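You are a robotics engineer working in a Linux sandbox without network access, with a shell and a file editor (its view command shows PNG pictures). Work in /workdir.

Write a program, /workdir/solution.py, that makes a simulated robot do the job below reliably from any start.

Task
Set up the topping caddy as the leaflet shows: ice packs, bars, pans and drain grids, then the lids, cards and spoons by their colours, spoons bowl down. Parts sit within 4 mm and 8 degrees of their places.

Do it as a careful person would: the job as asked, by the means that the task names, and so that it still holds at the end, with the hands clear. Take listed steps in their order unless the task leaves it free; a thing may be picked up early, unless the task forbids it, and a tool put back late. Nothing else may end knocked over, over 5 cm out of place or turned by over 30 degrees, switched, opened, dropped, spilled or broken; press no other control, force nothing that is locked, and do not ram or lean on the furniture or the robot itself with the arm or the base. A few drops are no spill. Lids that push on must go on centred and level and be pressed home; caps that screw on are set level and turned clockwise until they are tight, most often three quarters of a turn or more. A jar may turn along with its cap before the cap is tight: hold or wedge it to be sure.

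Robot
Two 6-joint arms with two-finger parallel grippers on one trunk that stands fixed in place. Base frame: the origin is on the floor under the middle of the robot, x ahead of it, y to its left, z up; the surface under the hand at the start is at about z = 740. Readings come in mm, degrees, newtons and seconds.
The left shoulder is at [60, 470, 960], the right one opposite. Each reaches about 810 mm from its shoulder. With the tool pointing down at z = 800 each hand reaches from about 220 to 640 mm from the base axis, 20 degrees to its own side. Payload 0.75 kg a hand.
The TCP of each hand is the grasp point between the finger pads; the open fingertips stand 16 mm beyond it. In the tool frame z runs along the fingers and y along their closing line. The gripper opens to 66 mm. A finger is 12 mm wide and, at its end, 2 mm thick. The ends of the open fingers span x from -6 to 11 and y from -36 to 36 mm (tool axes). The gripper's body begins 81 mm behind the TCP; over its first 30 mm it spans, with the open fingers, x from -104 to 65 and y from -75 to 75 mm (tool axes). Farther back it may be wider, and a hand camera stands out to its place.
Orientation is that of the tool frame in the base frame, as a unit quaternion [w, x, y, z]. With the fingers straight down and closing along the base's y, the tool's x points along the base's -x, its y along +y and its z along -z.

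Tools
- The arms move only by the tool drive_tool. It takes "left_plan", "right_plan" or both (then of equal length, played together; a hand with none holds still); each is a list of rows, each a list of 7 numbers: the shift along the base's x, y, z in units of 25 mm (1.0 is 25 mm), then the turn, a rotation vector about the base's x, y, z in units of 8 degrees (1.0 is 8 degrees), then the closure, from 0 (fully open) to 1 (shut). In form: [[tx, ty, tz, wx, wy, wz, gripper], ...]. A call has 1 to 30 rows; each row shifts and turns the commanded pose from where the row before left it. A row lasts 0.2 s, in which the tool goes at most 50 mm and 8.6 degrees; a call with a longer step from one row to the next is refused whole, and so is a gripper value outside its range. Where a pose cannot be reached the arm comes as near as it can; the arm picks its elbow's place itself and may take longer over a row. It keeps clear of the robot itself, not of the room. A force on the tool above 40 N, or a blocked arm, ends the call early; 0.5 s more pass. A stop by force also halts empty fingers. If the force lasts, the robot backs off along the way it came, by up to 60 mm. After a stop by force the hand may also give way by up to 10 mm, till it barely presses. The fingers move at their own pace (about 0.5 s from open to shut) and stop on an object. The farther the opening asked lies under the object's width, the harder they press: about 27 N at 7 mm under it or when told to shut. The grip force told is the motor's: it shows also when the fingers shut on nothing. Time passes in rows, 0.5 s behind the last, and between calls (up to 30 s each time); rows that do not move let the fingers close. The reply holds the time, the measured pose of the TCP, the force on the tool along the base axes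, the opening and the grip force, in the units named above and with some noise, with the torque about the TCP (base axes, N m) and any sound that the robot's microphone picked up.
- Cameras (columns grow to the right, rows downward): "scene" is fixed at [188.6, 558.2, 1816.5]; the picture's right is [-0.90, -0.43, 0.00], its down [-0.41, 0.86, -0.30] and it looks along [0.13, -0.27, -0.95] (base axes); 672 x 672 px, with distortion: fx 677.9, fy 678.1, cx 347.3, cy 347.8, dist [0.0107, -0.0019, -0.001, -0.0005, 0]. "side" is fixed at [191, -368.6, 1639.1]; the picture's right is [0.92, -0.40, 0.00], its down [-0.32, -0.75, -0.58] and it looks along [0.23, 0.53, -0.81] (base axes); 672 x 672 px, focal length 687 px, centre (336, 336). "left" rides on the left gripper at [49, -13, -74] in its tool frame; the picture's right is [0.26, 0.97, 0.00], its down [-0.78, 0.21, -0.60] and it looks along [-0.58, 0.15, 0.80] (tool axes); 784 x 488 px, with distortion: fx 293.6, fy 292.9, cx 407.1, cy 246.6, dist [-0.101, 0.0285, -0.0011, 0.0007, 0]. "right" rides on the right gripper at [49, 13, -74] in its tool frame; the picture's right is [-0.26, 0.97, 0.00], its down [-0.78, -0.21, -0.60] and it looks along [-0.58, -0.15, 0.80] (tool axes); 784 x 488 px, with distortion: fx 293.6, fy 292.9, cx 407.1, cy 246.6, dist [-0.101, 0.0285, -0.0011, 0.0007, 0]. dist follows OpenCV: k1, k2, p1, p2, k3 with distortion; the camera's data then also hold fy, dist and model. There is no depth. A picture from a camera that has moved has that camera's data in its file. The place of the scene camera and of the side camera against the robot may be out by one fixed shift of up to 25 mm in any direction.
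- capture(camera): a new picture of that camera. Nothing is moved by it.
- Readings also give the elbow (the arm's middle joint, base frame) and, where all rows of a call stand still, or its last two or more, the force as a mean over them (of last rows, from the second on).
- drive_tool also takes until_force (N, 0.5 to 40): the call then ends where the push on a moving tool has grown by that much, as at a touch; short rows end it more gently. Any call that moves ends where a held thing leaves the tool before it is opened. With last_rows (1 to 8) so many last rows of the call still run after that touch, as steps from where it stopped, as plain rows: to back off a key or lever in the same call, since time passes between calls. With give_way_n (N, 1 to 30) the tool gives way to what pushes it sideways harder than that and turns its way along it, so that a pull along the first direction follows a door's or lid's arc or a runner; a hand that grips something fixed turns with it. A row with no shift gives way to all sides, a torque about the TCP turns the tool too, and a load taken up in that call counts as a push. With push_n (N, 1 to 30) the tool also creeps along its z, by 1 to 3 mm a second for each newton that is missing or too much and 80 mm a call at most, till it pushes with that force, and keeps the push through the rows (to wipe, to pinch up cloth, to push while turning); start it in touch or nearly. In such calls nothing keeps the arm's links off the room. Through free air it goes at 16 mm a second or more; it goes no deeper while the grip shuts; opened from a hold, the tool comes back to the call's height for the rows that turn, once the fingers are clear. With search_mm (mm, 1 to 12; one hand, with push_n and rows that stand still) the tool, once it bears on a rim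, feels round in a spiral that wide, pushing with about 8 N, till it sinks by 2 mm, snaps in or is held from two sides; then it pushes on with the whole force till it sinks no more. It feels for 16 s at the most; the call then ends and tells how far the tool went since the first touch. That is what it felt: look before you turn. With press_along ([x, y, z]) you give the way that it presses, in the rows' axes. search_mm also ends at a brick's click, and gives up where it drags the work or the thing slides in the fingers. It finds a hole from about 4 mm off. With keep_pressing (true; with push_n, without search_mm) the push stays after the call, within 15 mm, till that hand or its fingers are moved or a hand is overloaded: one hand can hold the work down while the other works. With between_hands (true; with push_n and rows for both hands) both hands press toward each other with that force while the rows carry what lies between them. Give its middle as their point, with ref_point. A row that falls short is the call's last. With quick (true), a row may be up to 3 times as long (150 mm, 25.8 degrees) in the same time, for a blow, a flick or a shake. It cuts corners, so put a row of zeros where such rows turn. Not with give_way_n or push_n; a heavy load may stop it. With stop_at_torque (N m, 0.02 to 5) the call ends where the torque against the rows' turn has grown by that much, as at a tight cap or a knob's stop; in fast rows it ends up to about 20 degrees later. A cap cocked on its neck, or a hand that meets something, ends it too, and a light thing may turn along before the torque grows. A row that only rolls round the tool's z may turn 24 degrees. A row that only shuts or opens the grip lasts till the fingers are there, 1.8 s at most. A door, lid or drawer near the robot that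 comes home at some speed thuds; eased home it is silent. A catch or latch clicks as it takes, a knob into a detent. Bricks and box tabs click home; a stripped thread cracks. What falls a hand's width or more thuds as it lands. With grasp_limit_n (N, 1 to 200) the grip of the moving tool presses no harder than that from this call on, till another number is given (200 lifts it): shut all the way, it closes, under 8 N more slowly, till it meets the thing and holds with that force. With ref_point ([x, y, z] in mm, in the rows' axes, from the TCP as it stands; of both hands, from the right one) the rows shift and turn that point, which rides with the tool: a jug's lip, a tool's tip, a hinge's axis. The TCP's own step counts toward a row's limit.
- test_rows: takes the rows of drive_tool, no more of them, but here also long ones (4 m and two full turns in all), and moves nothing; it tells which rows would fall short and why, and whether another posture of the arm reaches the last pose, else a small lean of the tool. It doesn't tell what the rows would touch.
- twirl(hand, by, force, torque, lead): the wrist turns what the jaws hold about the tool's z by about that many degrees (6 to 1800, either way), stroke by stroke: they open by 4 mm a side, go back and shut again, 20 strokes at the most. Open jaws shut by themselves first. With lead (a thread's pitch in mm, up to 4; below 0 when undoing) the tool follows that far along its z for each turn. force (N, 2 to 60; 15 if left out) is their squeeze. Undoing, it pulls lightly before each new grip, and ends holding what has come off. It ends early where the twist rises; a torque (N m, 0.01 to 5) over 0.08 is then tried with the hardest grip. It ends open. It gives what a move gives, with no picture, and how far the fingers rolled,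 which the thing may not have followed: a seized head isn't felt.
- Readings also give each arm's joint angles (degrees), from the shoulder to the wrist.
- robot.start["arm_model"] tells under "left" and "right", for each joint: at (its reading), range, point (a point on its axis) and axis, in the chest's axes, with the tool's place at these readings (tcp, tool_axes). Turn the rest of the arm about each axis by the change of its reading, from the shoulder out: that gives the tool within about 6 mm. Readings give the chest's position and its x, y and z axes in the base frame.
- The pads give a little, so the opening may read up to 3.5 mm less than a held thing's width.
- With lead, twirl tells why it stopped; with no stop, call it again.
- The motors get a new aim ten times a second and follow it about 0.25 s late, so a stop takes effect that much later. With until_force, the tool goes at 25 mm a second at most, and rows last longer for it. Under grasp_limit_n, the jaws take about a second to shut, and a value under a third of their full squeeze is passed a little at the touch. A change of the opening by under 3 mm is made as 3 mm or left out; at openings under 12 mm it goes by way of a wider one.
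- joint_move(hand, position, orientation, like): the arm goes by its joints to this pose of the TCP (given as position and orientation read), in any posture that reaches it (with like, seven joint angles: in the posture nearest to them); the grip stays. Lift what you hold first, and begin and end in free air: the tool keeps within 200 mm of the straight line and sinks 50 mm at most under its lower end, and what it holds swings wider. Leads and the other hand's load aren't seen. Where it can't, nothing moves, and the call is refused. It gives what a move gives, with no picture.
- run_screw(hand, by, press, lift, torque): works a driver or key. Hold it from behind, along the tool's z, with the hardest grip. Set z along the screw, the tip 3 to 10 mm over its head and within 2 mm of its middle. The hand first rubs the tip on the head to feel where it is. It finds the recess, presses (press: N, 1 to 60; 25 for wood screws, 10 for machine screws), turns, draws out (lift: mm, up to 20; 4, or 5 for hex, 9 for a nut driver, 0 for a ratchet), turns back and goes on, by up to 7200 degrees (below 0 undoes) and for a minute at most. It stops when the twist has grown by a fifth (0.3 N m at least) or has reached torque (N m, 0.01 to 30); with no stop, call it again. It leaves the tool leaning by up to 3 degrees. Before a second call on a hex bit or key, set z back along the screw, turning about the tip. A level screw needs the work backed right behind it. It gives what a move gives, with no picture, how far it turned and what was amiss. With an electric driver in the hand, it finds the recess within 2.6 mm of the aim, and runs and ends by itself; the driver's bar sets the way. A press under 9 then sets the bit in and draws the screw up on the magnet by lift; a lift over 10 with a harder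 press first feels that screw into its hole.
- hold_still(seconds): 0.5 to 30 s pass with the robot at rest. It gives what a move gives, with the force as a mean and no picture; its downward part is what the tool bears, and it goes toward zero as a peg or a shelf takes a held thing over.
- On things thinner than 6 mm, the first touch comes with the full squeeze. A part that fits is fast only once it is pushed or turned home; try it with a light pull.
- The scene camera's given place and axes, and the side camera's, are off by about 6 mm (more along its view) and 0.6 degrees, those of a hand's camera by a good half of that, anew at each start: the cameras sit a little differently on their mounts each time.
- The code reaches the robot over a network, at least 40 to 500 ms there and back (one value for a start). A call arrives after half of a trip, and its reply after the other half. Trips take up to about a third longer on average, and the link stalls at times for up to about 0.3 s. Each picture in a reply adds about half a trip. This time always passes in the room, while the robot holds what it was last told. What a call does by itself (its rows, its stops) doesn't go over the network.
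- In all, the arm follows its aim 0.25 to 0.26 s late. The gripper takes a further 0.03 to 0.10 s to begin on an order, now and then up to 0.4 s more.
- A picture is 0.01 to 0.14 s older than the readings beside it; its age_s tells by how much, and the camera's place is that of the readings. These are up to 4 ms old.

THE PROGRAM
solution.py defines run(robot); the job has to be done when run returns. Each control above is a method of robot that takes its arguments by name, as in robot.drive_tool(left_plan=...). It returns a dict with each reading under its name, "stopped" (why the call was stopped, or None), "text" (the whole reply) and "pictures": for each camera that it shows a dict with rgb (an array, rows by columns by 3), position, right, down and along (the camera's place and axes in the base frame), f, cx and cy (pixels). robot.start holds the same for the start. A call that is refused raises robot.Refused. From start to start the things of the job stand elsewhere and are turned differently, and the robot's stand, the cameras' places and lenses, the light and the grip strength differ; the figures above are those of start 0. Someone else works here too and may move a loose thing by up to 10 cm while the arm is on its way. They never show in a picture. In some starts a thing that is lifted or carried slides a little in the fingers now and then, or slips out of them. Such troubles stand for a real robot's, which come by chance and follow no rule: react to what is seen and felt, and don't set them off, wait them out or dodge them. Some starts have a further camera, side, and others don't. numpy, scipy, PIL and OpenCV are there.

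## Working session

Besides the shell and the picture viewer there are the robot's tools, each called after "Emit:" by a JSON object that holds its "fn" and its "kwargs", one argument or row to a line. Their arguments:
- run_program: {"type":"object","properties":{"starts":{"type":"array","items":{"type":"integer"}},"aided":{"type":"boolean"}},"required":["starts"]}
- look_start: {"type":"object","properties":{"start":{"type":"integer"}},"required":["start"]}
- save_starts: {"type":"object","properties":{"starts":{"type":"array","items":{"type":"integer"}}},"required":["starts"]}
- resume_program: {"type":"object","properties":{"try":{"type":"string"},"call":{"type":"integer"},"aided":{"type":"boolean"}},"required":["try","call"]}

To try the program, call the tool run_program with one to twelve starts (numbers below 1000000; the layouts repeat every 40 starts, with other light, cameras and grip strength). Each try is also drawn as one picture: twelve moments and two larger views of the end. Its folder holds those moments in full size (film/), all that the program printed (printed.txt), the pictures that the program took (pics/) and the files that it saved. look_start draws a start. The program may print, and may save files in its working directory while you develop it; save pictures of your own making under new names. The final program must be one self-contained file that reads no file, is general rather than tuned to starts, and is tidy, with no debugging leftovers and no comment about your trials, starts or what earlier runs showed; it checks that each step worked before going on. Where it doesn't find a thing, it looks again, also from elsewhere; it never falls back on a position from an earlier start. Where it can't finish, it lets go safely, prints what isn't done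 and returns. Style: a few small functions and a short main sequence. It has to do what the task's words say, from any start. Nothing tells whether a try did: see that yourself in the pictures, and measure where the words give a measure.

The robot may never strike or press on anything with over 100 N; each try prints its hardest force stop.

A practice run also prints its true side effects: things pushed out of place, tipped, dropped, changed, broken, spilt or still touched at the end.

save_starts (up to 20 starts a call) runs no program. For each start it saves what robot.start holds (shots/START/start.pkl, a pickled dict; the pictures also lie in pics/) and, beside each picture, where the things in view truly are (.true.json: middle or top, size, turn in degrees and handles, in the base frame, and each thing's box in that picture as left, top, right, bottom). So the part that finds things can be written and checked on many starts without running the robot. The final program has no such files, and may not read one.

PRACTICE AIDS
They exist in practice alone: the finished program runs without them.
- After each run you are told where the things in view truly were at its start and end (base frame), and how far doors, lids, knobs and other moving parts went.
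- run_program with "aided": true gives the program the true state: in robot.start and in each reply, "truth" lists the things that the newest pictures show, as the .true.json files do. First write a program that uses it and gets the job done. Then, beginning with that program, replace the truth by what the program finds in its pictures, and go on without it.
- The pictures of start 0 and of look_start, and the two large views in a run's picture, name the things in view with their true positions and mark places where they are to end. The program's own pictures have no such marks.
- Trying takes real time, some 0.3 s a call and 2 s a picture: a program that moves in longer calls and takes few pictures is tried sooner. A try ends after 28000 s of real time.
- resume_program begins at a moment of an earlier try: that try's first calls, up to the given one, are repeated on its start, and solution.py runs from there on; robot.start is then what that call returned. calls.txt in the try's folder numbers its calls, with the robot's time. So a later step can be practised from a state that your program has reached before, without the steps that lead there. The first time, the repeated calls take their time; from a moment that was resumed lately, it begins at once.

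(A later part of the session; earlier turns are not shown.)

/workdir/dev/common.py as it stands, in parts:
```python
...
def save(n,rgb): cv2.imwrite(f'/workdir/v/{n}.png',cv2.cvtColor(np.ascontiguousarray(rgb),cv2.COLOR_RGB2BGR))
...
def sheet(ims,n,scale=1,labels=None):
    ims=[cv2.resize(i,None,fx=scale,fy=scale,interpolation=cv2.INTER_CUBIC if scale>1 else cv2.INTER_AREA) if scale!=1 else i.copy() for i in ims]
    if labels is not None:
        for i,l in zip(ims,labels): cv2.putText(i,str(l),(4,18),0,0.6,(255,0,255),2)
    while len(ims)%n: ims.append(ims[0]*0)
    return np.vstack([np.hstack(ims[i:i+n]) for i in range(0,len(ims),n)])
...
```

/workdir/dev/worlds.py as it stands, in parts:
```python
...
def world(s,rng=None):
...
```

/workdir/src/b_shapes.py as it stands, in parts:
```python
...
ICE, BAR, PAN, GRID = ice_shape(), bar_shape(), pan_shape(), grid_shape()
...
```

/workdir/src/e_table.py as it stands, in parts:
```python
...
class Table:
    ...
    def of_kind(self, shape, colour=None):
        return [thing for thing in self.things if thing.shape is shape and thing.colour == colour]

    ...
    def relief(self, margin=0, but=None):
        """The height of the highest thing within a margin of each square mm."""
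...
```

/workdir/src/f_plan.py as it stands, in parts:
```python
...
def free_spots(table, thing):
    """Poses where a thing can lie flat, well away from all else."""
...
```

```bash
cd /workdir; cat src/e_table.py src/f_plan.py
```

```text
# ---------------------------------------------------------------- what stands on the table

MAP_CORNER, MAP_SIZE = np.array([0, -800]), (1700, 1000)
PAD = pose((2.6, 0, 11))    # the middle of the pads, in tool axes


def outline_points(vertices, step):
    """Points along all the lines between some vertices."""
    lines = [line(a, b, step)[:, :3] for a, b in itertools.combinations(vertices, 2)]
    return np.vstack([vertices, *lines])


FINGER_POINTS = np.vstack([outline_points(FINGER_PIECES[0], 12), *FINGER_PIECES[1:]])
BODY_POINTS = np.array([(x, y, -81) for x in np.linspace(-104, 65, 9) for y in np.linspace(-75, 75, 9)
                        if abs(x) < 45 or abs(y) < 40]
                       + [(x, y, z) for x in (35, 65) for y in (-30, 0, 30) for z in (-66, -111)]
                       + [(-104, y, -150) for y in (-40, 0, 40)])


def hand_points(gap, held=None):
    """Points on a gripper and on what it holds, in tool axes."""
    points = [*both_fingers(FINGER_POINTS, gap), BODY_POINTS]
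    if held:
        points.append(carry(held.place, outline_points(corners(held.shape.bounds), 15)))
    return np.vstack(points)


def heights_at(relief, points):
    cells = np.clip(np.rint(points[..., :2] - MAP_CORNER), 0, (MAP_SIZE[1] - 1, MAP_SIZE[0] - 1)).astype(int)
    return relief[cells[..., 1], cells[..., 0]]


def clearance(relief, tool, points):
    points = carry(tool, points)
    return (points[:, 2] - heights_at(relief, points)).min()


def levelled(place, height):
    return pose((*place[:2, 3], height), (0, 0, yaw_of(place)))


def overlap(a, b):
    """The share of the smaller thing's footprint that lies on the other's."""
    def footprint(thing):
        return cv2.convexHull(carry(thing.place, corners(thing.shape.bounds))[:, :2].astype(np.float32))
    a, b = footprint(a), footprint(b)
    return cv2.intersectConvexConvex(a, b)[0] / min(cv2.contourArea(a), cv2.contourArea(b))


class Table:
    """The things whose places are known."""

    def __init__(self):
        self.caddy = Thing(CADDY)
        self.things = [self.caddy]

    def placed(self, but=None):
        return [thing for thing in self.things if thing.place is not None and thing is not but]

    def of_kind(self, shape, colour=None):
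        return [thing for thing in self.things if thing.shape is shape and thing.colour == colour]

    def in_caddy(self, thing):
        middle = carry(invert(self.caddy.place) @ thing.place, thing.shape.bounds.mean(0))
        return thing.shape is not TRAY and (abs(middle - CADDY.bounds.mean(0))[:2] < (122, 101)).all()

    def move_caddy(self, place):
        """Takes a new pose for the caddy and all that is in it."""
        change = place @ invert(self.caddy.place)
        for thing in [thing for thing in self.placed() if self.in_caddy(thing)]:
            thing.place = change @ thing.place

    def extent(self):
        """The part of the table that the trays and the caddy span: rows x and y."""
        points = np.vstack([carry(thing.place, corners(thing.shape.bounds))
                            for thing in self.placed() if thing.shape in (TRAY, CADDY)])
        return np.array([points.min(0), points.max(0)]).T[:2]

    def relief(self, margin=0, but=None):
        """The height of the highest thing within a margin of each square mm."""
        relief = np.full(MAP_SIZE, TABLE, np.float32)
        blocks = [carry(thing.place, corners(block)) for thing in self.placed(but) for block in thing.shape.blocks]
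        for block in sorted(blocks, key=lambda block: block[:, 2].max()):
            hull = cv2.convexHull(np.rint(16 * (block[:, :2] - MAP_CORNER)).astype(np.int32))
            cv2.fillConvexPoly(relief, hull, float(block[:, 2].max()), shift=4)
        if self.of_kind(TRAY):    # the leaflet leans back behind the trays
            beyond = MAP_CORNER[0] + np.arange(MAP_SIZE[1]) - self.extent()[0, 1] - 25
            np.maximum(relief, TABLE + 2.5 * beyond.astype(np.float32), out=relief)
        else:
            np.maximum(relief, TABLE + 100, out=relief)
        return cv2.dilate(relief, np.ones((2 * margin + 1,) * 2, np.uint8)) if margin else relief


def route(table, arm, goal):
    """Joints that lead up, across and down to a posture, clear of all that is known."""
    relief, points = table.relief(15), hand_points(max(arm.gap, arm.opening), arm.held)
    start, end = arm.tool(), arm.tool(goal)
    for level in min(start[2, 3], end[2, 3]) + np.arange(0, 300, 15):
        up, down = (arm.line_to(raised(tool, max(level - tool[2, 3], 0)), tool) for tool in (start, end))
        across = np.linspace(up[-1], down[-1], 3 + int(abs(up[-1] - down[-1]).max() / 3))
        if min(clearance(relief, arm.tool(joints), points) for joints in across) > 20:
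            break
    return np.vstack([up, across, down[::-1], goal])


def travel(table, arm, goal, **options):
    arm.follow(route(table, arm, goal), **options)


def park(table, arm):
    goal = arm.joints_for(arm.over(np.sign(arm.shoulder[1]) * 10, 280, 240))
    if abs(goal - arm.joints).max() > 8:
        travel(table, arm, goal)


def viewpoint(table, arm, target, distance, lean=0, roll=0, spin=0):
    """A posture, as near as can be to the one asked, whose camera has a point in clear view."""
    relief, points = table.relief(15), hand_points(FULL_GAP, arm.held)
    heading = np.degrees(np.arctan2(*(target - arm.shoulder)[1::-1]))
    ray = arm.mount[:3, :3] @ unit(np.array([0, -0.35, 1]))
    options = itertools.product(range(-20, 61, 5), range(0, 300, 25), (1, 0.5, 0))
    for tilt, extra, share in sorted(options, key=lambda o: abs(o[0] - lean) + 0.2 * o[1] - 30 * o[2]):
        tool = turned(z=heading) @ turned(share * roll, -tilt) @ turned(z=share * spin) @ DOWN
        tool[:3, 3] = target - carry(tool, arm.mount[:3, 3] + (distance + extra) * ray)
        joints = arm.joints_for(tool)
        if strain(joints) < 2.5 and clearance(relief, tool, points) > 25:
            return joints
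    raise Trouble(f"the {arm.side} hand cannot look at {target.round()}")


# ---------------------------------------------------------------- planning

@dataclass(eq=False)
class Grasp:
    tool: np.ndarray    # the tool in the thing's axes as the fingers shut,
    held: np.ndarray    # and once the jaws have squared the thing up
    width: float
    cost: float

    @property
    def opening(self):
        return min(self.width + 11, FULL_GAP)


def grasps(pinches, width, shifts=(0,), most_lean=40, rolls=(0,), twists=(0,)):
    """Ways to pinch a thing. A pinch has z along the fingers and y along their closing line.

    Shifts go toward the camera's side, so that it sees the thing's end; the first is the best.
    """
    found = []
    for pinch, flip, shift, lean, roll, twist in itertools.product(
            pinches, (0, 180), shifts, range(-most_lean, most_lean + 1, 5), rolls, twists):
        middle, tip = pinch @ turned(z=flip) @ pose((shift, 0, 0)), turned(y=lean) @ invert(PAD)
        cost = (lean / 25) ** 2 + (roll / 7) ** 2 + (twist / 7) ** 2 + abs(shift - shifts[0]) / 15
        found.append(Grasp(middle @ turned(z=twist) @ turned(x=roll) @ tip, middle @ tip, width, cost))
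    return found


def across_x(*point):
    return pose(point, (0, 0, 90)) @ DOWN


def across_y(*point):
    return pose(point) @ DOWN


SOME = (0, -6, 6, -12, 12)
GRASPS = {
    ICE: grasps([across_x(0, 0, 12)], 50, (6, -15, 25), 45, SOME, (0, -8, 8, -16, 16)),
    BAR: grasps([across_x(0, 0, 8.5)], 12, (18, 5, 30, 42), 40),
    PAN: grasps([across_y(0, side * 56.15, 47.3) for side in (-1, 1)], 2.7, (0,), 30, SOME),
    GRID: grasps([across_y(0, 0, 19)], 5, (0,), 30, SOME, (0, -10, 10)),
    LID: grasps([across_x(0, 0, 21)], 12, (11,), 45),
    CARD: grasps([across_y(0, 0, 29)], 3, (0,), 40, (*SOME, -18, 18)),
    SPOON: grasps([across_x(0, -5, 6.5)], 12, (0,), 35)}
SPOON_END = pose((0, 50, 5), (90, 0, 0))
END_GRASPS = grasps([SPOON_END], 5, most_lean=50) + grasps([SPOON_END @ turned(z=90)], 12, most_lean=50)


def stand_off(relief, tool):
    """A pose behind a grasp where the open hand is clear and can look."""
    points = hand_points(FULL_GAP)
    for distance in (55, 75, 95, 120):
        if clearance(relief, backed(tool, distance), points) > 10:
            break
    return backed(tool, distance)


def grasp_costs(relief, arm, options, place, lift, taking):
    """What each grasp costs an arm at a thing's pose, from where it must rise by lift."""
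    tools = place @ np.array([grasp.tool if taking else grasp.held for grasp in options])
    costs = np.max([strain(arm.joints_for(tools)) for tools in (tools, raised(tools, lift), backed(tools, 55))], 0)
    for index in np.flatnonzero(np.isfinite(costs)):
        room = clearance(relief, tools[index], hand_points(options[index].opening))
        costs[index] += np.inf if room < 0.5 else 2 / (room + 0.5)
    return costs


def relief_with(table, thing, place):
    """The relief as it will be with a thing at another place."""
    before, thing.place = thing.place, place
    relief, thing.place = table.relief(), before
    return relief


def placing_costs(table, arm, thing, options, goal, depth):
    """What each grasp costs at a goal, and which of its like poses suits the grasp best."""
    relief, goals = relief_with(table, thing, goal), np.array([goal @ turned(z=turn) for turn in goal_turns(thing)])
    costs = np.array([grasp_costs(relief, arm, options, place, depth + 10, False) for place in goals])
    return costs.min(0) + [grasp.cost for grasp in options], goals[costs.argmin(0)]


def goal_turns(thing):
    """The turns that a thing may be put down with; a card keeps its words to the front."""
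    return (0,) if thing.shape is CARD else thing.shape.turns


def free_spots(table, thing):
    """Poses where a thing can lie flat, well away from all else."""
    relief, (x, y) = table.relief(but=thing), table.extent()
    half = thing.shape.bounds[1, :2] + (14, 8)
    floor = level_grid(np.c_[-half, half + 1], 0, 3).reshape(-1, 3)
    spots = []
    for yaw in range(0, 180, 15):
        points = level_grid((x, y), 0, 10).reshape(-1, 1, 3) + carry(turned(z=yaw), floor[[0, -1]])
        for middle in points[(points[..., 0] > x[0]).all(1)].mean(1):
            heights = heights_at(relief, middle + carry(turned(z=yaw), floor[::37]))
            if np.ptp(heights) < 1.5 and heights[0] < TRAY_FLOOR + 3:
                heights = heights_at(relief, middle + carry(turned(z=yaw), floor))
                if np.ptp(heights) < 1.5:
                    ground = TRAY_FLOOR if heights[0] > TABLE + 1 else TABLE
                    spots += [pose((*middle[:2], ground), (0, 0, yaw + turn)) for turn in (0, 180)]
    return np.array(spots).reshape(-1, 4, 4)


def best_few(costs, count):
    return [index for index in np.argsort(costs)[:count] if np.isfinite(costs[index])]


def plan_relay(table, giver, taker, thing, taking, placing):
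    """A grasp for one arm, and a spot where the other can take the thing over."""
    options, spots = GRASPS[thing.shape], free_spots(table, thing)
    firsts = best_few(taking + [grasp.cost for grasp in options], 6)
    seconds = best_few(placing, 8)
    if not (len(spots) and firsts and seconds):
        return np.inf, None, None
    give, take = (np.array([strain(arm.joints_for(spots @ options[index].held)) + costs[index] for index in chosen])
                  for arm, chosen, costs in ((giver, firsts, taking + [grasp.cost for grasp in options]),
                                             (taker, seconds, placing)))
    total = give.min(0) + take.min(0) + 0.5 * (spots[:, 2, 3] == TABLE)
    for index in best_few(total, 150):
        first, second = options[firsts[give[:, index].argmin()]], options[seconds[take[:, index].argmin()]]
        relief = relief_with(table, thing, spots[index])
        if all(np.isfinite(grasp_costs(relief, arm, [grasp], spots[index], 15, False))
               for arm, grasp in ((giver, first), (taker, second))):
            return total[index], first, spots[index]
    return np.inf, None, None


def hands_apart(first, second):
    """How near two grippers come to each other on one thing."""
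    a, b = (carry(grasp.held, hand_points(grasp.opening + 10))[::2] for grasp in (first, second))
    return np.sqrt(((a[:, None] - b) ** 2).sum(2).min())


def plan_meeting(table, giver, taker, held, grasp):
    """Where a spoon that one hand holds can be taken by the other: its cost and pose."""
    relief = table.relief(15)
    turns = [turned(z=yaw) @ turned(y=tilt) @ turned(z=spin) @ turned(x=90)
             for yaw in range(0, 360, 20) for tilt in (10, 30, 50, 70) for spin in range(0, 360, 20)]
    places = np.array([pose((x, y, TABLE + z)) @ np.array(turns)
                       for x in (330, 400, 470) for y in (-100, -30, 40) for z in (110, 150, 200)]).reshape(-1, 4, 4)
    costs = (places[:, 2, 3] - TABLE) / 100
    for arm, tool in ((giver, held), (taker, grasp.held)):
        costs = costs + np.maximum(*(strain(arm.joints_for(backed(places @ tool, back))) for back in (0, 90)))
    for index in best_few(costs, 300):
        if all(clearance(relief, places[index] @ tool, hand_points(30, Thing(SPOON, place=invert(tool)))) > 25
               for tool in (held, grasp.held)):
            return costs[index], places[index]
    return np.inf, None
```

```bash
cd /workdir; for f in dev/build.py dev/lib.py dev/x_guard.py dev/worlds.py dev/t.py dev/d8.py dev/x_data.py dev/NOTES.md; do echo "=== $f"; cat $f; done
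```

```text
=== dev/build.py
import glob,sys
s=''.join(open(f).read() for f in sorted(glob.glob('/workdir/src/[a-y]_*.py')))
for f in sys.argv[1:]: s+='\n\n'+open('/workdir/dev/'+f).read()
open('/workdir/solution.py','w').write(s); print(len(s.splitlines()),'lines')
=== dev/lib.py
import glob,time,sys,pickle
import numpy as np, cv2
from common import truth,start,save,gam,sheet,plot
import types; _m=sys.modules[__name__]
for _f in sorted(glob.glob('/workdir/src/[a-y]_*.py')): exec(compile(open(_f).read(),_f,'exec'))
np.set_printoptions(suppress=True,linewidth=200,precision=2)
def draw(view,items,others=(),sc=1,g=.7,mask=False,im=None):
    im=gam(view.data['rgb'][...,:3],g) if im is None else im
    if mask: im=im.copy(); im[view.clear==0]=im[view.clear==0]//2+np.uint8([0,60,0])
    if sc!=1: im=cv2.resize(im,None,fx=sc,fy=sc,interpolation=cv2.INTER_CUBIC)
    im=np.ascontiguousarray(im)
    for th,pl in items:
        P,px,n=visible_edges(th.shape,pl,view,[o for o in others if o is not th])
        if not len(P): continue
        w,k=view.edges_near(px,n,4,th.colour); ok=((abs(w)<1.3)&(k>0)).any(1)
        for q,o in zip(px,ok): cv2.circle(im,tuple(np.round((q+.5)*sc-.5).astype(int)),1,(255,0,255) if o else (0,255,255),-1)
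    return im
def toolT(r,h):
    from scipy.spatial.transform import Rotation as Rot
    q=r[h+'_orientation']; return pose(r[h+'_position'],Rot.from_quat([*q[1:],q[0]]).as_matrix())
=== dev/x_guard.py
import signal as _signal, faulthandler as _fh, time as _time, sys as _sys
cv2.setNumThreads(1)
class _Guard:
    """watchdog: ends the try if it computes too long between calls or runs too long"""
    def __init__(s,robot,total):
        s._r=robot; s._end=_time.time()+total; s.Refused=robot.Refused; s.start=robot.start; s.n=0; s.busy=0.0
        def boom(*a): raise KeyboardInterrupt('watchdog')
        try: _signal.signal(_signal.SIGALRM,boom); s._sig=True
        except ValueError: s._sig=False
        s._arm()
    def _arm(s):
        if s._sig: _signal.alarm(240)
        _fh.dump_traceback_later(300,exit=True,file=_sys.__stderr__)
    def off(s):
        if s._sig: _signal.alarm(0)
        _fh.cancel_dump_traceback_later()
    def __getattr__(s,name):
        f=getattr(s._r,name)
        def call(**k):
            if _time.time()>s._end: raise KeyboardInterrupt('total time')
            s._arm(); s.n+=1; t=_time.time(); r=f(**k); s.busy+=_time.time()-t; s._arm(); return r
        return call
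_inner=run
def run(robot):
    g=_Guard(robot,globals().get('LIMIT',2400)); t=_time.time()
    try: _inner(g)
    except KeyboardInterrupt:
        import traceback; traceback.print_exc(file=_sys.stdout)
    finally:
        g.off(); print('calls',g.n,'real %.0f s, in robot %.0f s, cpu %.0f s'%(_time.time()-t,g.busy,_time.process_time()),'alarm',g._sig)
=== dev/worlds.py
from d8 import *
def world(s,rng=None):
    T=Table(); T.caddy.place=true_caddy(s); tr=truth(s); get=lambda n:[t for t in tr if n in t['name']]
    def P(t,z=None,turn=0): return pose((*t['centre'][:2],t['foot_top_z'][0] if z is None else z),(0,0,t['yaw']+turn))
    def add(sh,c,p): T.things.append(Thing(sh,c,p)); return p
    for t in get('ice'): add(ICE,'blue',P(t))
    for t in get('pan bar'): add(BAR,None,P(t,t['centre'][2]-6))
    pans=[add(PAN,None,P(t)) for t in get('topping pan')]
    y=add(LID,'yellow',P(get('yellow pan')[0])); g=add(LID,'green',P(get('green pan')[0])); add(LID,'red',y@invert(g)@y if abs(offset(y,g)[5])<2 else y@pose((-94,0,0)))
    a=add(CARD,'yellow',P(get('cheese')[0])); b=add(CARD,'green',P(get('chives')[0])); c=add(CARD,'red',pose((a[:3,3]+b[:3,3])/2,a[:3,:3]))
    for p in(a,b,c): add(HOLDER,None,p)
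    add(TRAY,None,levelled(c,740)@pose((0,-139,0)))
    y=add(SPOON,'yellow',P(get('yellow top')[0],747.5)); add(SPOON,'green',P(get('green top')[0],747.5)); add(SPOON,'red',y@pose((38,0,0)))
    tray=levelled(y,740)@turned(z=180)@pose((-75,-87.5,0)); add(TRAY,None,tray); add(RAILS,None,tray)
    for t in get('grid'): add(GRID,None,P(t,744 if t['tilt']<2 else 746))
    add(GRID,None,tray@pose((27,-85,4)))
    r=R(); r.start=start(s); arms=[Arm(r,h) for h in('left','right')]
    if rng is not None:
        for a in arms: a.error=rng.normal(size=6)*[1,.2,.2,3,1.3,2.5]
    return T,arms
=== dev/t.py
from worlds import *
cv2.setNumThreads(1)
SL=[(ICE,'blue',pose((x,0,10)),60) for x in(-50,50)]+[(BAR,None,pose((x,0,58)),12) for x in(-38,38)]+[(PAN,None,pose((x,0,34)),36) for x in LANES.values()]+[(GRID,None,pose((x,0,37)),47) for x in LANES.values()]
SL+=[(LID,c,pose((x,0,76)),8) for c,x in LANES.items()]+[(CARD,c,pose((x,-96.1,10)),16) for c,x in LANES.items()]+[(SPOON,c,pose((x,74.1,72.5),(90,0,0))@pose((0,0,-4.5)),60) for c,x in LANES.items()]
for s in map(int,sys.argv[1:]):
    T,(L,Rr)=world(s); used=[]; out=[]; t0=time.time()
    for sh,c,seat,depth in SL:
        goal=T.caddy.place@seat; rel=T.relief(); best=(np.inf,None,'--')
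        cand=[t for t in T.of_kind(sh,c) if t not in used]
        if sh is SPOON:
            th=cand[0]; tk=grasp_costs(rel,Rr,GRASPS[sh],th.place,15,True); pl=np.minimum(*[placing_costs(T,L,th,END_GRASPS,goal@turned(y=k),depth)[0] for k in(0,0)])
            best=(tk.min()+pl.min(),th,'h%.1f+%.1f'%(tk.min(),pl.min()))
        else:
            th=min(cand,key=lambda t:np.linalg.norm(t.place[:3,3]-L.shoulder)); pl,_=placing_costs(T,L,th,GRASPS[sh],goal,depth); d=(pl+grasp_costs(rel,L,GRASPS[sh],th.place,15,True)).min()
            best=(d,th,'%.1f'%d)
            if d>6:
                tk=grasp_costs(rel,Rr,GRASPS[sh],th.place,15,True); c2=plan_relay(T,Rr,L,th,tk,pl)[0]
                if c2<d: best=(c2,th,'r%.1f'%c2)
                elif d>99: best=(d,th,'XX(%.0f,%.0f)'%(pl.min(),tk.min()))
        th.place=goal; used.append(th); out.append(best[2])
    print(s,round(yaw_of(T.caddy.place)),' '.join(out),'%.0fs'%(time.time()-t0),flush=True)
=== dev/d8.py
from lib import *
S8=[0,3,4,7,13,19,21,31]
class R: pass
def load(s,run='008'):
    L,V,st,M=pickle.load(open(f'/workdir/runs/{run}_start{s}/data.pkl','rb'))
    for v in V: v['pic']['rgb']=cv2.imdecode(v['pic']['rgb'],-1)
    r=R(); r.start=start(s); arms={h:Arm(r,h) for h in('left','right')}
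    return L,V,arms
def mk(v,arms):
    a=arms[v['h']]; w=View(v['pic'],a.tool(v['q'])@a.mount,[carry(invert(a.mount),f) for p in FINGER_PIECES for f in both_fingers(p,v['gap'])]); w.joints=v['q']; return w
def true_caddy(s):
    c=[t for t in truth(s) if 'caddy' in t['name']][0]; return pose((*c['centre'][:2],740),(0,0,c['yaw']))@pose((0,7,0))
def calibrated(s):
    L,V,arms=load(s); obs,M=pickle.load(open(f'/workdir/dev/obs{s}.pkl','rb'))
    for h in M: arms[h].mount=M[h]
    cad=Thing(CADDY,place=true_caddy(s)); S=[(arms[h],q,Tc,f.certainty) for i,h,q,Tc,f in obs if f.support>.72 and i%20>=(7 if h=='left' else 0)]
    e=solve_errors(list(arms.values()),S,cad); return V,arms,cad,e
=== dev/x_data.py
import pickle
def run(robot):
    arms={h:Arm(robot,h) for h in('left','right')}; L=[];V=[]
    cad=[t for t in robot.start['truth'] if 'caddy' in t['name']]
    c=np.array(cad[0]['centre'] if cad else (480,150,775),float)
    rng=np.random.default_rng(int(c[0]*7+c[1]))
    def go(a,q,tag,speed=35):
        q0=a.joints.copy(); r=a.follow(np.linspace(a.joints,q,12)[1:],speed)
        L.append(dict(h=a.side,tag=tag,q0=q0,goal=q,q=a.joints.copy(),c=a.inverse(a.aim),push=a.push.copy(),text=r['text'][:200],t=r['time_s']))
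    def snap(a,tag):
        v=a.look(); d=dict(v.data); d['rgb']=cv2.imencode('.png',d['rgb'])[1]; V.append(dict(h=a.side,tag=tag,q=a.joints.copy(),pic=d,gap=a.gap))
    park={h:a.over(10 if h=='left' else -10,260,260) for h,a in arms.items()}
    for h,a in arms.items():
        go(a,a.joints_for(park[h]),'park')
        r=robot.joint_move(hand=h,position=list(map(float,park[h][:3,3])),orientation=robot_quat(park[h])); a.aim=park[h]; a.read(r); a.push[:]=0
        L.append(dict(h=h,tag='jm',q=a.joints.copy(),c=a.inverse(a.aim),text=r['text'][:300]))
    d=dict(robot.capture(camera='scene')['pictures']['scene']); d['rgb']=cv2.imencode('.png',d['rgb'])[1]; V.append(dict(h='scene',tag='scene',pic=d))
    for h,a in arms.items():
        hs,rs=((18,-15),(280,420,560)) if h=='left' else ((24,50),(310,450,580))
        for k,hd in enumerate(hs):
            for r in rs[::1-2*k]:
                go(a,a.joints_for(a.over(hd,r,215,lean=8 if r>500 else 0)),'survey'); snap(a,'survey')
        n=0
        for _ in range(3000):
            if n>=(10 if h=='left' else 6): break
            R=turned(z=rng.uniform(-70,0) if h=='left' else rng.uniform(20,90))@turned(rng.uniform(-22,22),-rng.uniform(-12,35))@turned(z=rng.uniform(-165,165) if h=='left' else rng.uniform(-60,60))@DOWN
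            ray=(R@a.mount)[:3,:3]@unit(np.array([0,-.33,1])); dist=rng.uniform(200,300) if h=='left' else rng.uniform(250,420)
            T=pose(c-ray*dist,(R@a.mount)[:3,:3])@invert(a.mount); q=a.joints_for(T)
            path=[a.tool(x)[:3,3] for x in np.linspace(a.joints,q,10)]
            if not in_range(q,3) or min(p[2] for p in path[2:])<880 or max(p[0] for p in path[1:])>600: continue
            go(a,q,'cal'); snap(a,'cal'); n+=1
        go(a,a.joints_for(park[h]),'park')
    pickle.dump((L,V,{k:v for k,v in robot.start.items() if k!='pictures'},{h:a.nominal_mount for h,a in arms.items()}),open('data.pkl','wb'))
def robot_quat(T):
    from scipy.spatial.transform import Rotation as Rot
    q=Rot.from_matrix(T[:3,:3]).as_quat(); return [float(x) for x in (q[3],*q[:3])]

LIMIT=400
=== dev/NOTES.mdcat: dev/NOTES.md: No such file or directory
```

```bash
cd /workdir; cat dev/o1.txt dev/o2.txt; cat dev/common.py; cat shots/0/*scene*.true.json 2>/dev/null | head -c 1500; ls shots/0 shots/0/* | head -30
```

```text
0 -22 5.0 r2.4 r0.9 r0.9 1.4 1.3 1.2 0.9 0.8 1.7 1.0 1.0 1.0 0.7 0.8 0.7 h0.5+0.1 h0.4+0.1 h0.5+0.1 4s
1 180 r2.9 r1.5 r1.1 r1.1 1.4 1.3 1.3 1.4 4.2 r1.5 1.0 0.9 0.8 0.7 0.6 0.7 h0.4+0.8 h0.4+0.2 h0.4+0.1 6s
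2 -164 XX(1,1) XX(1,0) XX(0,0) XX(0,0) 1.4 1.3 1.3 XX(1,0) XX(1,0) XX(0,0) 1.2 0.8 0.8 1.7 0.8 1.0 h0.4+2.3 h0.4+1.1 h0.4+0.5 8s
3 11 XX(1,1) XX(1,0) XX(0,0) XX(0,0) 1.4 1.3 1.3 1.2 2.6 r1.2 0.8 0.8 0.8 0.8 1.2 1.4 h0.5+0.1 h0.5+0.1 h0.6+0.1 6s
4 5 XX(1,2) XX(1,0) XX(0,0) XX(0,inf) 1.3 1.3 1.4 2.7 9.4 XX(1,0) 0.8 0.8 1.3 4.1 4.7 7.3 h0.6+0.1 h0.5+0.1 h0.7+0.2 8s
5 -85 r11.3 r2.8 XX(0,0) XX(0,0) 1.4 1.4 1.3 1.0 2.0 5.8 0.8 0.8 0.8 0.9 1.1 0.8 h0.5+0.1 h0.4+0.3 h0.6+0.9 5s
6 83 XX(1,1) XX(1,0) r2.4 XX(0,0) 1.3 1.4 1.3 4.2 XX(0,0) XX(0,0) 0.9 0.8 0.8 XX(inf,inf) 1.4 1.0 h0.4+0.1 h0.4+0.1 h0.4+0.1 9s
7 -91 r3.8 r3.8 r1.0 r1.8 1.4 1.4 2.0 3.7 r1.9 r3.2 0.8 1.0 3.0 1.0 0.7 0.8 h0.4+0.8 h0.4+1.7 h0.5+4.3 7s
8 -88 XX(1,1) XX(3,0) r1.2 r1.5 1.3 1.4 2.0 9.0 XX(1,0) XX(2,0) 0.8 1.0 2.6 5.1 3.9 4.0 h0.5+0.6 h0.5+1.7 h0.5+4.6 8s
9 15 XX(1,0) XX(1,0) XX(0,0) XX(0,0) 1.4 1.4 1.3 3.1 XX(0,0) XX(1,0) 0.8 0.8 1.1 1.3 4.4 XX(inf,inf) h0.4+0.1 h0.4+0.1 h0.4+0.2 9s
10 -93 XX(1,1) XX(1,0) r1.0 XX(0,inf) 1.4 1.4 1.4 2.7 XX(0,0) XX(1,0) 0.8 0.8 1.2 1.3 0.8 0.8 h0.4+0.3 h0.4+0.8 h0.4+2.2 6s
11 -101 r3.0 r1.5 r1.1 r1.1 1.5 1.4 1.5 1.4 3.2 r1.4 0.8 0.8 0.8 0.8 0.8 0.7 h0.4+0.1 h0.4+0.3 h0.4+0.8 5s
12 -78 r3.1 r3.2 r1.0 r1.3 1.3 1.4 2.0 3.4 r1.6 r2.5 0.8 0.9 3.7 1.3 0.8 0.9 h0.4+0.3 h0.4+1.2 h0.4+3.3 7s
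13 -81 r2.3 r3.7 r1.0 r1.8 1.3 1.4 2.1 3.1 r1.6 r2.7 0.8 1.0 3.8 1.2 0.7 0.8 h0.4+0.4 h0.4+1.6 h0.4+4.6 6s
14 -97 r3.4 r3.7 r1.1 XX(0,inf) 1.4 1.4 2.0 3.4 r2.0 r3.1 0.8 1.0 2.8 1.3 0.8 0.8 h0.4+0.8 h0.4+1.8 h0.4+3.9 6s
15 -21 XX(1,1) XX(1,0) XX(0,0) XX(0,1) 1.3 1.3 1.3 0.9 2.0 5.7 0.9 0.9 0.9 0.8 1.1 0.8 h0.5+0.1 h0.5+0.1 h0.6+0.1 5s
16 -101 r3.3 r2.1 r1.0 r1.1 1.4 1.4 1.5 3.2 r1.7 r2.5 0.8 0.9 1.3 1.3 0.8 0.8 h0.4+0.6 h0.4+1.2 h0.4+2.4 7s
17 -84 r3.0 r6.2 r1.0 r2.1 1.4 1.5 2.5 r1.6 r1.9 r3.3 0.8 1.2 XX(3,inf) 1.6 0.8 1.0 h0.4+0.6 h0.4+2.2 h0.4+7.4 9s
18 -90 XX(1,1) XX(1,0) XX(0,0) XX(0,0) 1.4 1.4 1.7 3.4 XX(0,0) XX(1,0) 0.8 0.9 1.9 0.9 0.7 0.7 h0.4+0.3 h0.4+1.0 h0.4+3.2 7s
19 99 r9.3 r3.1 XX(0,0) XX(0,1) 1.6 1.3 1.4 2.6 r3.7 r3.6 1.7 0.9 0.8 XX(inf,inf) 8.1 4.5 h0.6+0.3 h0.5+0.1 h0.7+0.1 9s
20 89 r4.4 r1.6 r1.2 r1.0 1.7 1.4 1.4 2.7 r1.7 r1.6 1.9 0.9 0.8 XX(inf,inf) XX(inf,inf) 3.8 h0.4+0.3 h0.4+0.1 h0.5+0.1 10s
21 -175 XX(1,1) XX(1,0) XX(0,0) XX(0,inf) 1.6 1.3 1.3 6.0 XX(0,0) XX(0,0) 1.8 0.9 0.8 1.4 0.8 0.8 h0.4+3.3 h0.4+1.1 h0.4+0.3 7s
22 -90 XX(1,1) XX(1,0) r1.1 r1.2 1.5 1.4 1.3 1.1 2.5 r1.1 0.8 0.8 0.9 0.7 0.8 0.7 h0.4+0.1 h0.4+0.1 h0.4+0.5 6s
23 -92 r6.3 r2.0 r2.7 XX(0,0) 1.5 1.4 1.3 0.9 1.3 3.0 0.8 0.8 0.8 0.8 0.8 0.7 h0.4+0.1 h0.4+0.2 h0.5+0.6 5s
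24 -75 XX(1,1) XX(1,0) r1.7 r3.4 1.4 1.4 1.3 0.9 1.7 4.5 0.9 0.9 0.9 0.8 0.8 0.7 h0.4+0.1 h0.4+0.1 h0.4+0.2 5s
25 -77 r6.6 r5.2 r1.4 r2.7 1.3 1.3 2.2 3.1 r2.0 r2.9 0.8 1.0 3.3 4.1 4.0 3.9 h0.6+0.5 h0.5+1.7 h0.6+5.6 7s
26 -97 r5.1 r2.3 r2.3 XX(0,0) 1.5 1.4 1.3 0.9 1.3 2.8 0.8 0.8 0.8 0.8 0.8 0.7 h0.4+0.1 h0.4+0.1 h0.5+0.4 5s
27 11 XX(1,1) XX(1,0) XX(0,0) XX(0,1) 1.4 1.3 1.3 4.4 XX(0,0) XX(1,0) 0.8 0.8 1.1 1.3 2.8 XX(inf,inf) h0.4+0.1 h0.4+0.1 h0.4+0.2 9s
28 -89 r2.9 r8.4 r1.1 r1.8 1.4 1.5 2.7 r1.6 r2.1 r3.9 0.8 1.3 XX(3,inf) 1.6 0.8 1.0 h0.4+0.8 h0.4+2.5 h0.4+inf 9s
29 -90 XX(1,2) XX(1,0) XX(0,0) XX(0,1) 1.4 1.4 1.3 1.0 1.9 4.6 0.8 0.8 0.8 0.9 1.1 0.8 h0.5+0.1 h0.4+0.2 h0.6+0.5 5s
30 -90 r4.3 r2.0 r1.7 r2.4 1.5 1.4 1.3 0.9 1.4 3.2 0.8 0.8 0.8 0.8 0.8 0.7 h0.4+0.1 h0.4+0.1 h0.5+0.2 5s
31 -175 XX(2,inf) XX(1,1) XX(0,0) XX(0,1) 1.9 1.3 1.3 1.8 3.4 r2.3 3.9 0.9 0.8 4.0 4.8 3.8 h0.7+2.8 h0.6+0.8 h0.9+0.2 5s
32 -87 r5.1 r1.6 r1.3 r1.3 1.5 1.3 1.5 1.3 2.4 r1.2 0.8 0.8 0.9 0.7 0.8 0.7 h0.4+0.1 h0.4+0.2 h0.4+0.8 6s
33 -102 XX(1,1) XX(1,0) XX(0,0) XX(0,0) 1.4 1.4 1.4 3.3 XX(1,0) XX(1,0) 0.8 0.8 1.2 1.3 0.8 0.8 h0.4+0.5 h0.4+1.0 h0.4+2.1 6s
34 -97 XX(1,1) XX(1,0) XX(0,0) XX(0,0) 1.4 1.3 1.4 1.6 3.7 r3.1 0.8 0.8 0.8 1.0 0.9 0.8 h0.5+0.1 h0.4+0.3 h0.5+0.8 6s
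35 -87 XX(1,inf) XX(1,1) XX(0,0) XX(0,0) 1.4 1.4 1.3 1.0 3.4 r2.2 0.8 0.8 0.9 3.9 4.7 3.9 h0.7+0.1 h0.6+0.4 h0.9+1.2 6s
36 -91 r7.0 r2.3 r2.4 r2.5 1.4 1.4 1.3 1.1 2.3 r1.3 0.8 0.8 0.8 0.9 1.1 0.8 h0.5+0.1 h0.5+0.3 h0.6+0.8 6s
37 -176 XX(3,0) XX(1,0) r1.3 r1.0 2.1 1.3 1.2 XX(2,0) XX(1,0) XX(0,0) 3.8 1.0 0.8 2.0 0.8 0.9 h0.4+5.0 h0.4+1.7 h0.4+0.5 7s
38 -161 XX(1,1) XX(1,0) XX(0,0) XX(0,0) 1.4 1.4 1.3 1.7 4.5 r4.0 0.8 0.8 0.8 0.9 0.8 0.9 h0.4+0.8 h0.4+0.3 h0.5+0.1 6s
39 -85 r3.2 r1.6 r1.2 r1.2 1.4 1.3 1.5 1.3 3.1 r1.3 0.8 0.8 0.9 0.7 0.7 0.7 h0.4+0.1 h0.4+0.2 h0.4+0.9 6s
import json,pickle,glob,numpy as np,cv2
def truth(s):
    d={}
    out=[]
    for f in glob.glob(f'/workdir/shots/{s}/pics/*.true.json'):
        for t in json.load(open(f))['things']:
            k=(t['name'],tuple(t['centre']))
            if k not in d: d[k]=t
    return sorted(d.values(),key=lambda t:(t['name'],t['centre']))
def start(s): return pickle.load(open(f'/workdir/shots/{s}/start.pkl','rb'))
def save(n,rgb): cv2.imwrite(f'/workdir/v/{n}.png',cv2.cvtColor(np.ascontiguousarray(rgb),cv2.COLOR_RGB2BGR))
def gam(a,g=0.6): return (255*(a/255.)**g).astype('uint8')
def sheet(ims,n,scale=1,labels=None):
    ims=[cv2.resize(i,None,fx=scale,fy=scale,interpolation=cv2.INTER_CUBIC if scale>1 else cv2.INTER_AREA) if scale!=1 else i.copy() for i in ims]
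    if labels is not None:
        for i,l in zip(ims,labels): cv2.putText(i,str(l),(4,18),0,0.6,(255,0,255),2)
    while len(ims)%n: ims.append(ims[0]*0)
    return np.vstack([np.hstack(ims[i:i+n]) for i in range(0,len(ims),n)])
from scipy.spatial.transform import Rotation as Rot
def pose(p=(0,0,0),yaw=0,R=None):
    T=np.eye(4); T[:3,3]=p; T[:3,:3]=Rot.from_euler('z',yaw,degrees=True).as_matrix() if R is None else R; return T
def camT(pic):
    R=np.array([pic['right'],pic['down'],pic['along']],float).T; u,_,v=np.linalg.svd(R)
    return pose(pic['position'],R=u@v)
def proj(pic,Pc):
    z=np.maximum(Pc[...,2],1e-3); x=Pc[...,0]/z; y=Pc[...,1]/z
    k1,k2,p1,p2,k3=pic.get('dist',[0]*5); r=np.minimum(x*x+y*y,4.)
    g=1+r*(k1+r*(k2+r*k3))
    return np.stack([pic['f']*(x*g+2*p1*x*y+p2*(r+2*x*x))+pic['cx'],pic.get('fy',pic['f'])*(y*g+p1*(r+2*y*y)+2*p2*x*y)+pic['cy']],-1)
def app(T,P): return P@T[:3,:3].T+T[:3,3]
inv=np.linalg.inv
def rectify(pic,Tco,z,xr,yr,res=3,axis='z'):
    xs=np.arange(xr[0],xr[1],1/res); ys=np.arange(yr[1],yr[0],-1/res)
    X,Y=np.meshgrid(xs,ys); Z=X*0+z
    P={'z':[X,Y,Z],'y':[X,Z,Y],'x':[Z,X,Y]}[axis]
    uv=proj(pic,app(Tco,np.stack(P,-1))).astype('float32')
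    im=cv2.remap(pic['rgb'],uv[...,0],uv[...,1],cv2.INTER_CUBIC)
    return im
def grid(im,xr,yr,res,step=20):
    im=im.copy()
    for x in range(int(np.ceil(xr[0]/step)*step),int(xr[1]),step):
        c=int(round((x-xr[0])*res)); im[::6,c]=(255,0,0); cv2.putText(im,str(x),(c+1,10),0,0.33,(255,0,0),1)
    for y in range(int(np.ceil(yr[0]/step+1e-6)*step),int(yr[1]),step):
        c=int(round((yr[1]-y)*res)); im[c,::6]=(255,0,0); cv2.putText(im,str(y),(1,c-1),0,0.33,(255,0,0),1)
    return im
def plot(series,name,w=1400,h=150,labels=None):
    rows=[]
    cols=[(220,0,0),(0,140,0),(0,0,220),(200,140,0),(0,160,160),(160,0,160)]
    for k,S in enumerate(series):
        S=np.atleast_2d(np.array(S,float)); im=np.full((h,w,3),255,'uint8'); lo,hi=np.nanmin(S),np.nanmax(S); hi+=1e-9
        Y=lambda v:(h-6-(v-lo)/(hi-lo)*(h-12))
        if lo<0<hi: im[int(Y(0))]=200
        for s,c in zip(S,cols):
            pts=np.c_[np.linspace(60,w-5,len(s)),Y(s)].astype(np.int32); cv2.polylines(im,[pts],False,c,1,cv2.LINE_AA)
            for p in pts: cv2.circle(im,tuple(p),1,c,-1)
        cv2.putText(im,'%.2f'%hi,(0,12),0,.4,(0,0,0)); cv2.putText(im,'%.2f'%lo,(0,h-4),0,.4,(0,0,0)); im[-1]=0
        if labels: cv2.putText(im,labels[k],(0,h//2),0,.5,(0,0,0))
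        rows.append(im)
    save(name,np.vstack(rows))
shots/0/start.pkl

shots/0:
pics
start.pkl

shots/0/pics:
000_left.json
000_left.png
000_left.true.json
000_right.json
000_right.png
000_right.true.json
000_scene.json
000_scene.png
000_scene.true.json
000_side.json
000_side.png
000_side.true.json
```

View /workdir/start0/pics/000_scene.png

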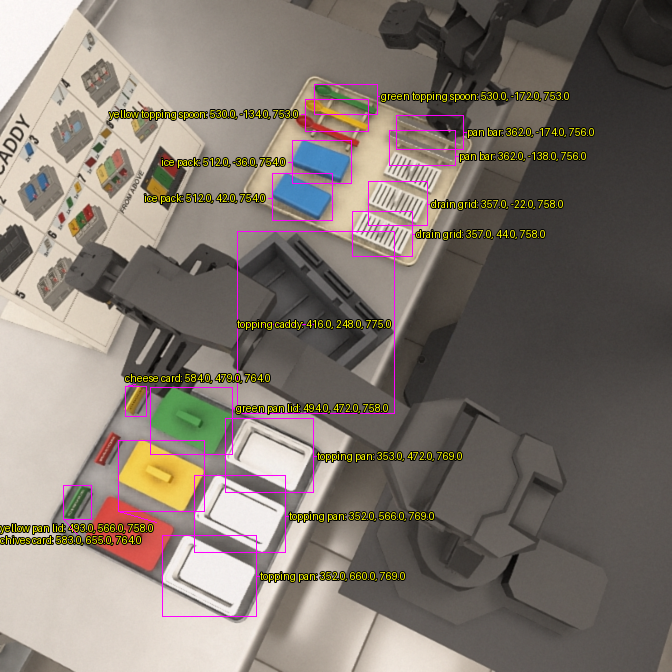

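```bash
cd /workdir; ls -t v | head -50; ls runs runs/008_start0
```

```text
a.png
b.png
runs:
003_start0
004_start0
005_start0
006_start0
007_start0
007_start3
008_start0
008_start13
008_start19
008_start21
008_start3
008_start31
008_start4
008_start7

runs/008_start0:
calls.txt
data.pkl
film
film.png
pics
printed.txt
solution.py
```

```bash
cd /workdir/dev; cat > t2.py <<'E'
from worlds import *
ims=[]
for s in (0,2,3,4,9,15,18,21,29,31,35,38):
    T,(L,Rr)=world(s); rel=T.relief()
    im=cv2.applyColorMap(np.clip((rel-740)*3.5,0,255).astype('uint8'),cv2.COLORMAP_TURBO)[...,::-1].copy()
    th=min(T.of_kind(ICE,'blue'),key=lambda t:np.linalg.norm(t.place[:3,3]-L.shoulder))
    sp=free_spots(T,th)
    for p in sp: cv2.circle(im,tuple(np.rint(p[:2,3]-MAP_CORNER).astype(int)),2,(255,255,255),-1)
    for a,c in((L,(255,0,0)),(Rr,(0,255,0))):
        for r in(600,680): cv2.circle(im,tuple(np.rint(a.shoulder[:2]-MAP_CORNER).astype(int)),r,c,1)
    im=im[800-420:800+800,220:760].transpose(1,0,2)[::-1,::-1]
    im=np.ascontiguousarray(im); cv2.putText(im,f'{s} {len(sp)}',(10,40),0,1.4,(255,255,255),3); ims.append(im)
save('a',sheet(ims,3,.45))
E
timeout 200 python t2.py
```

```text
(no output)
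```

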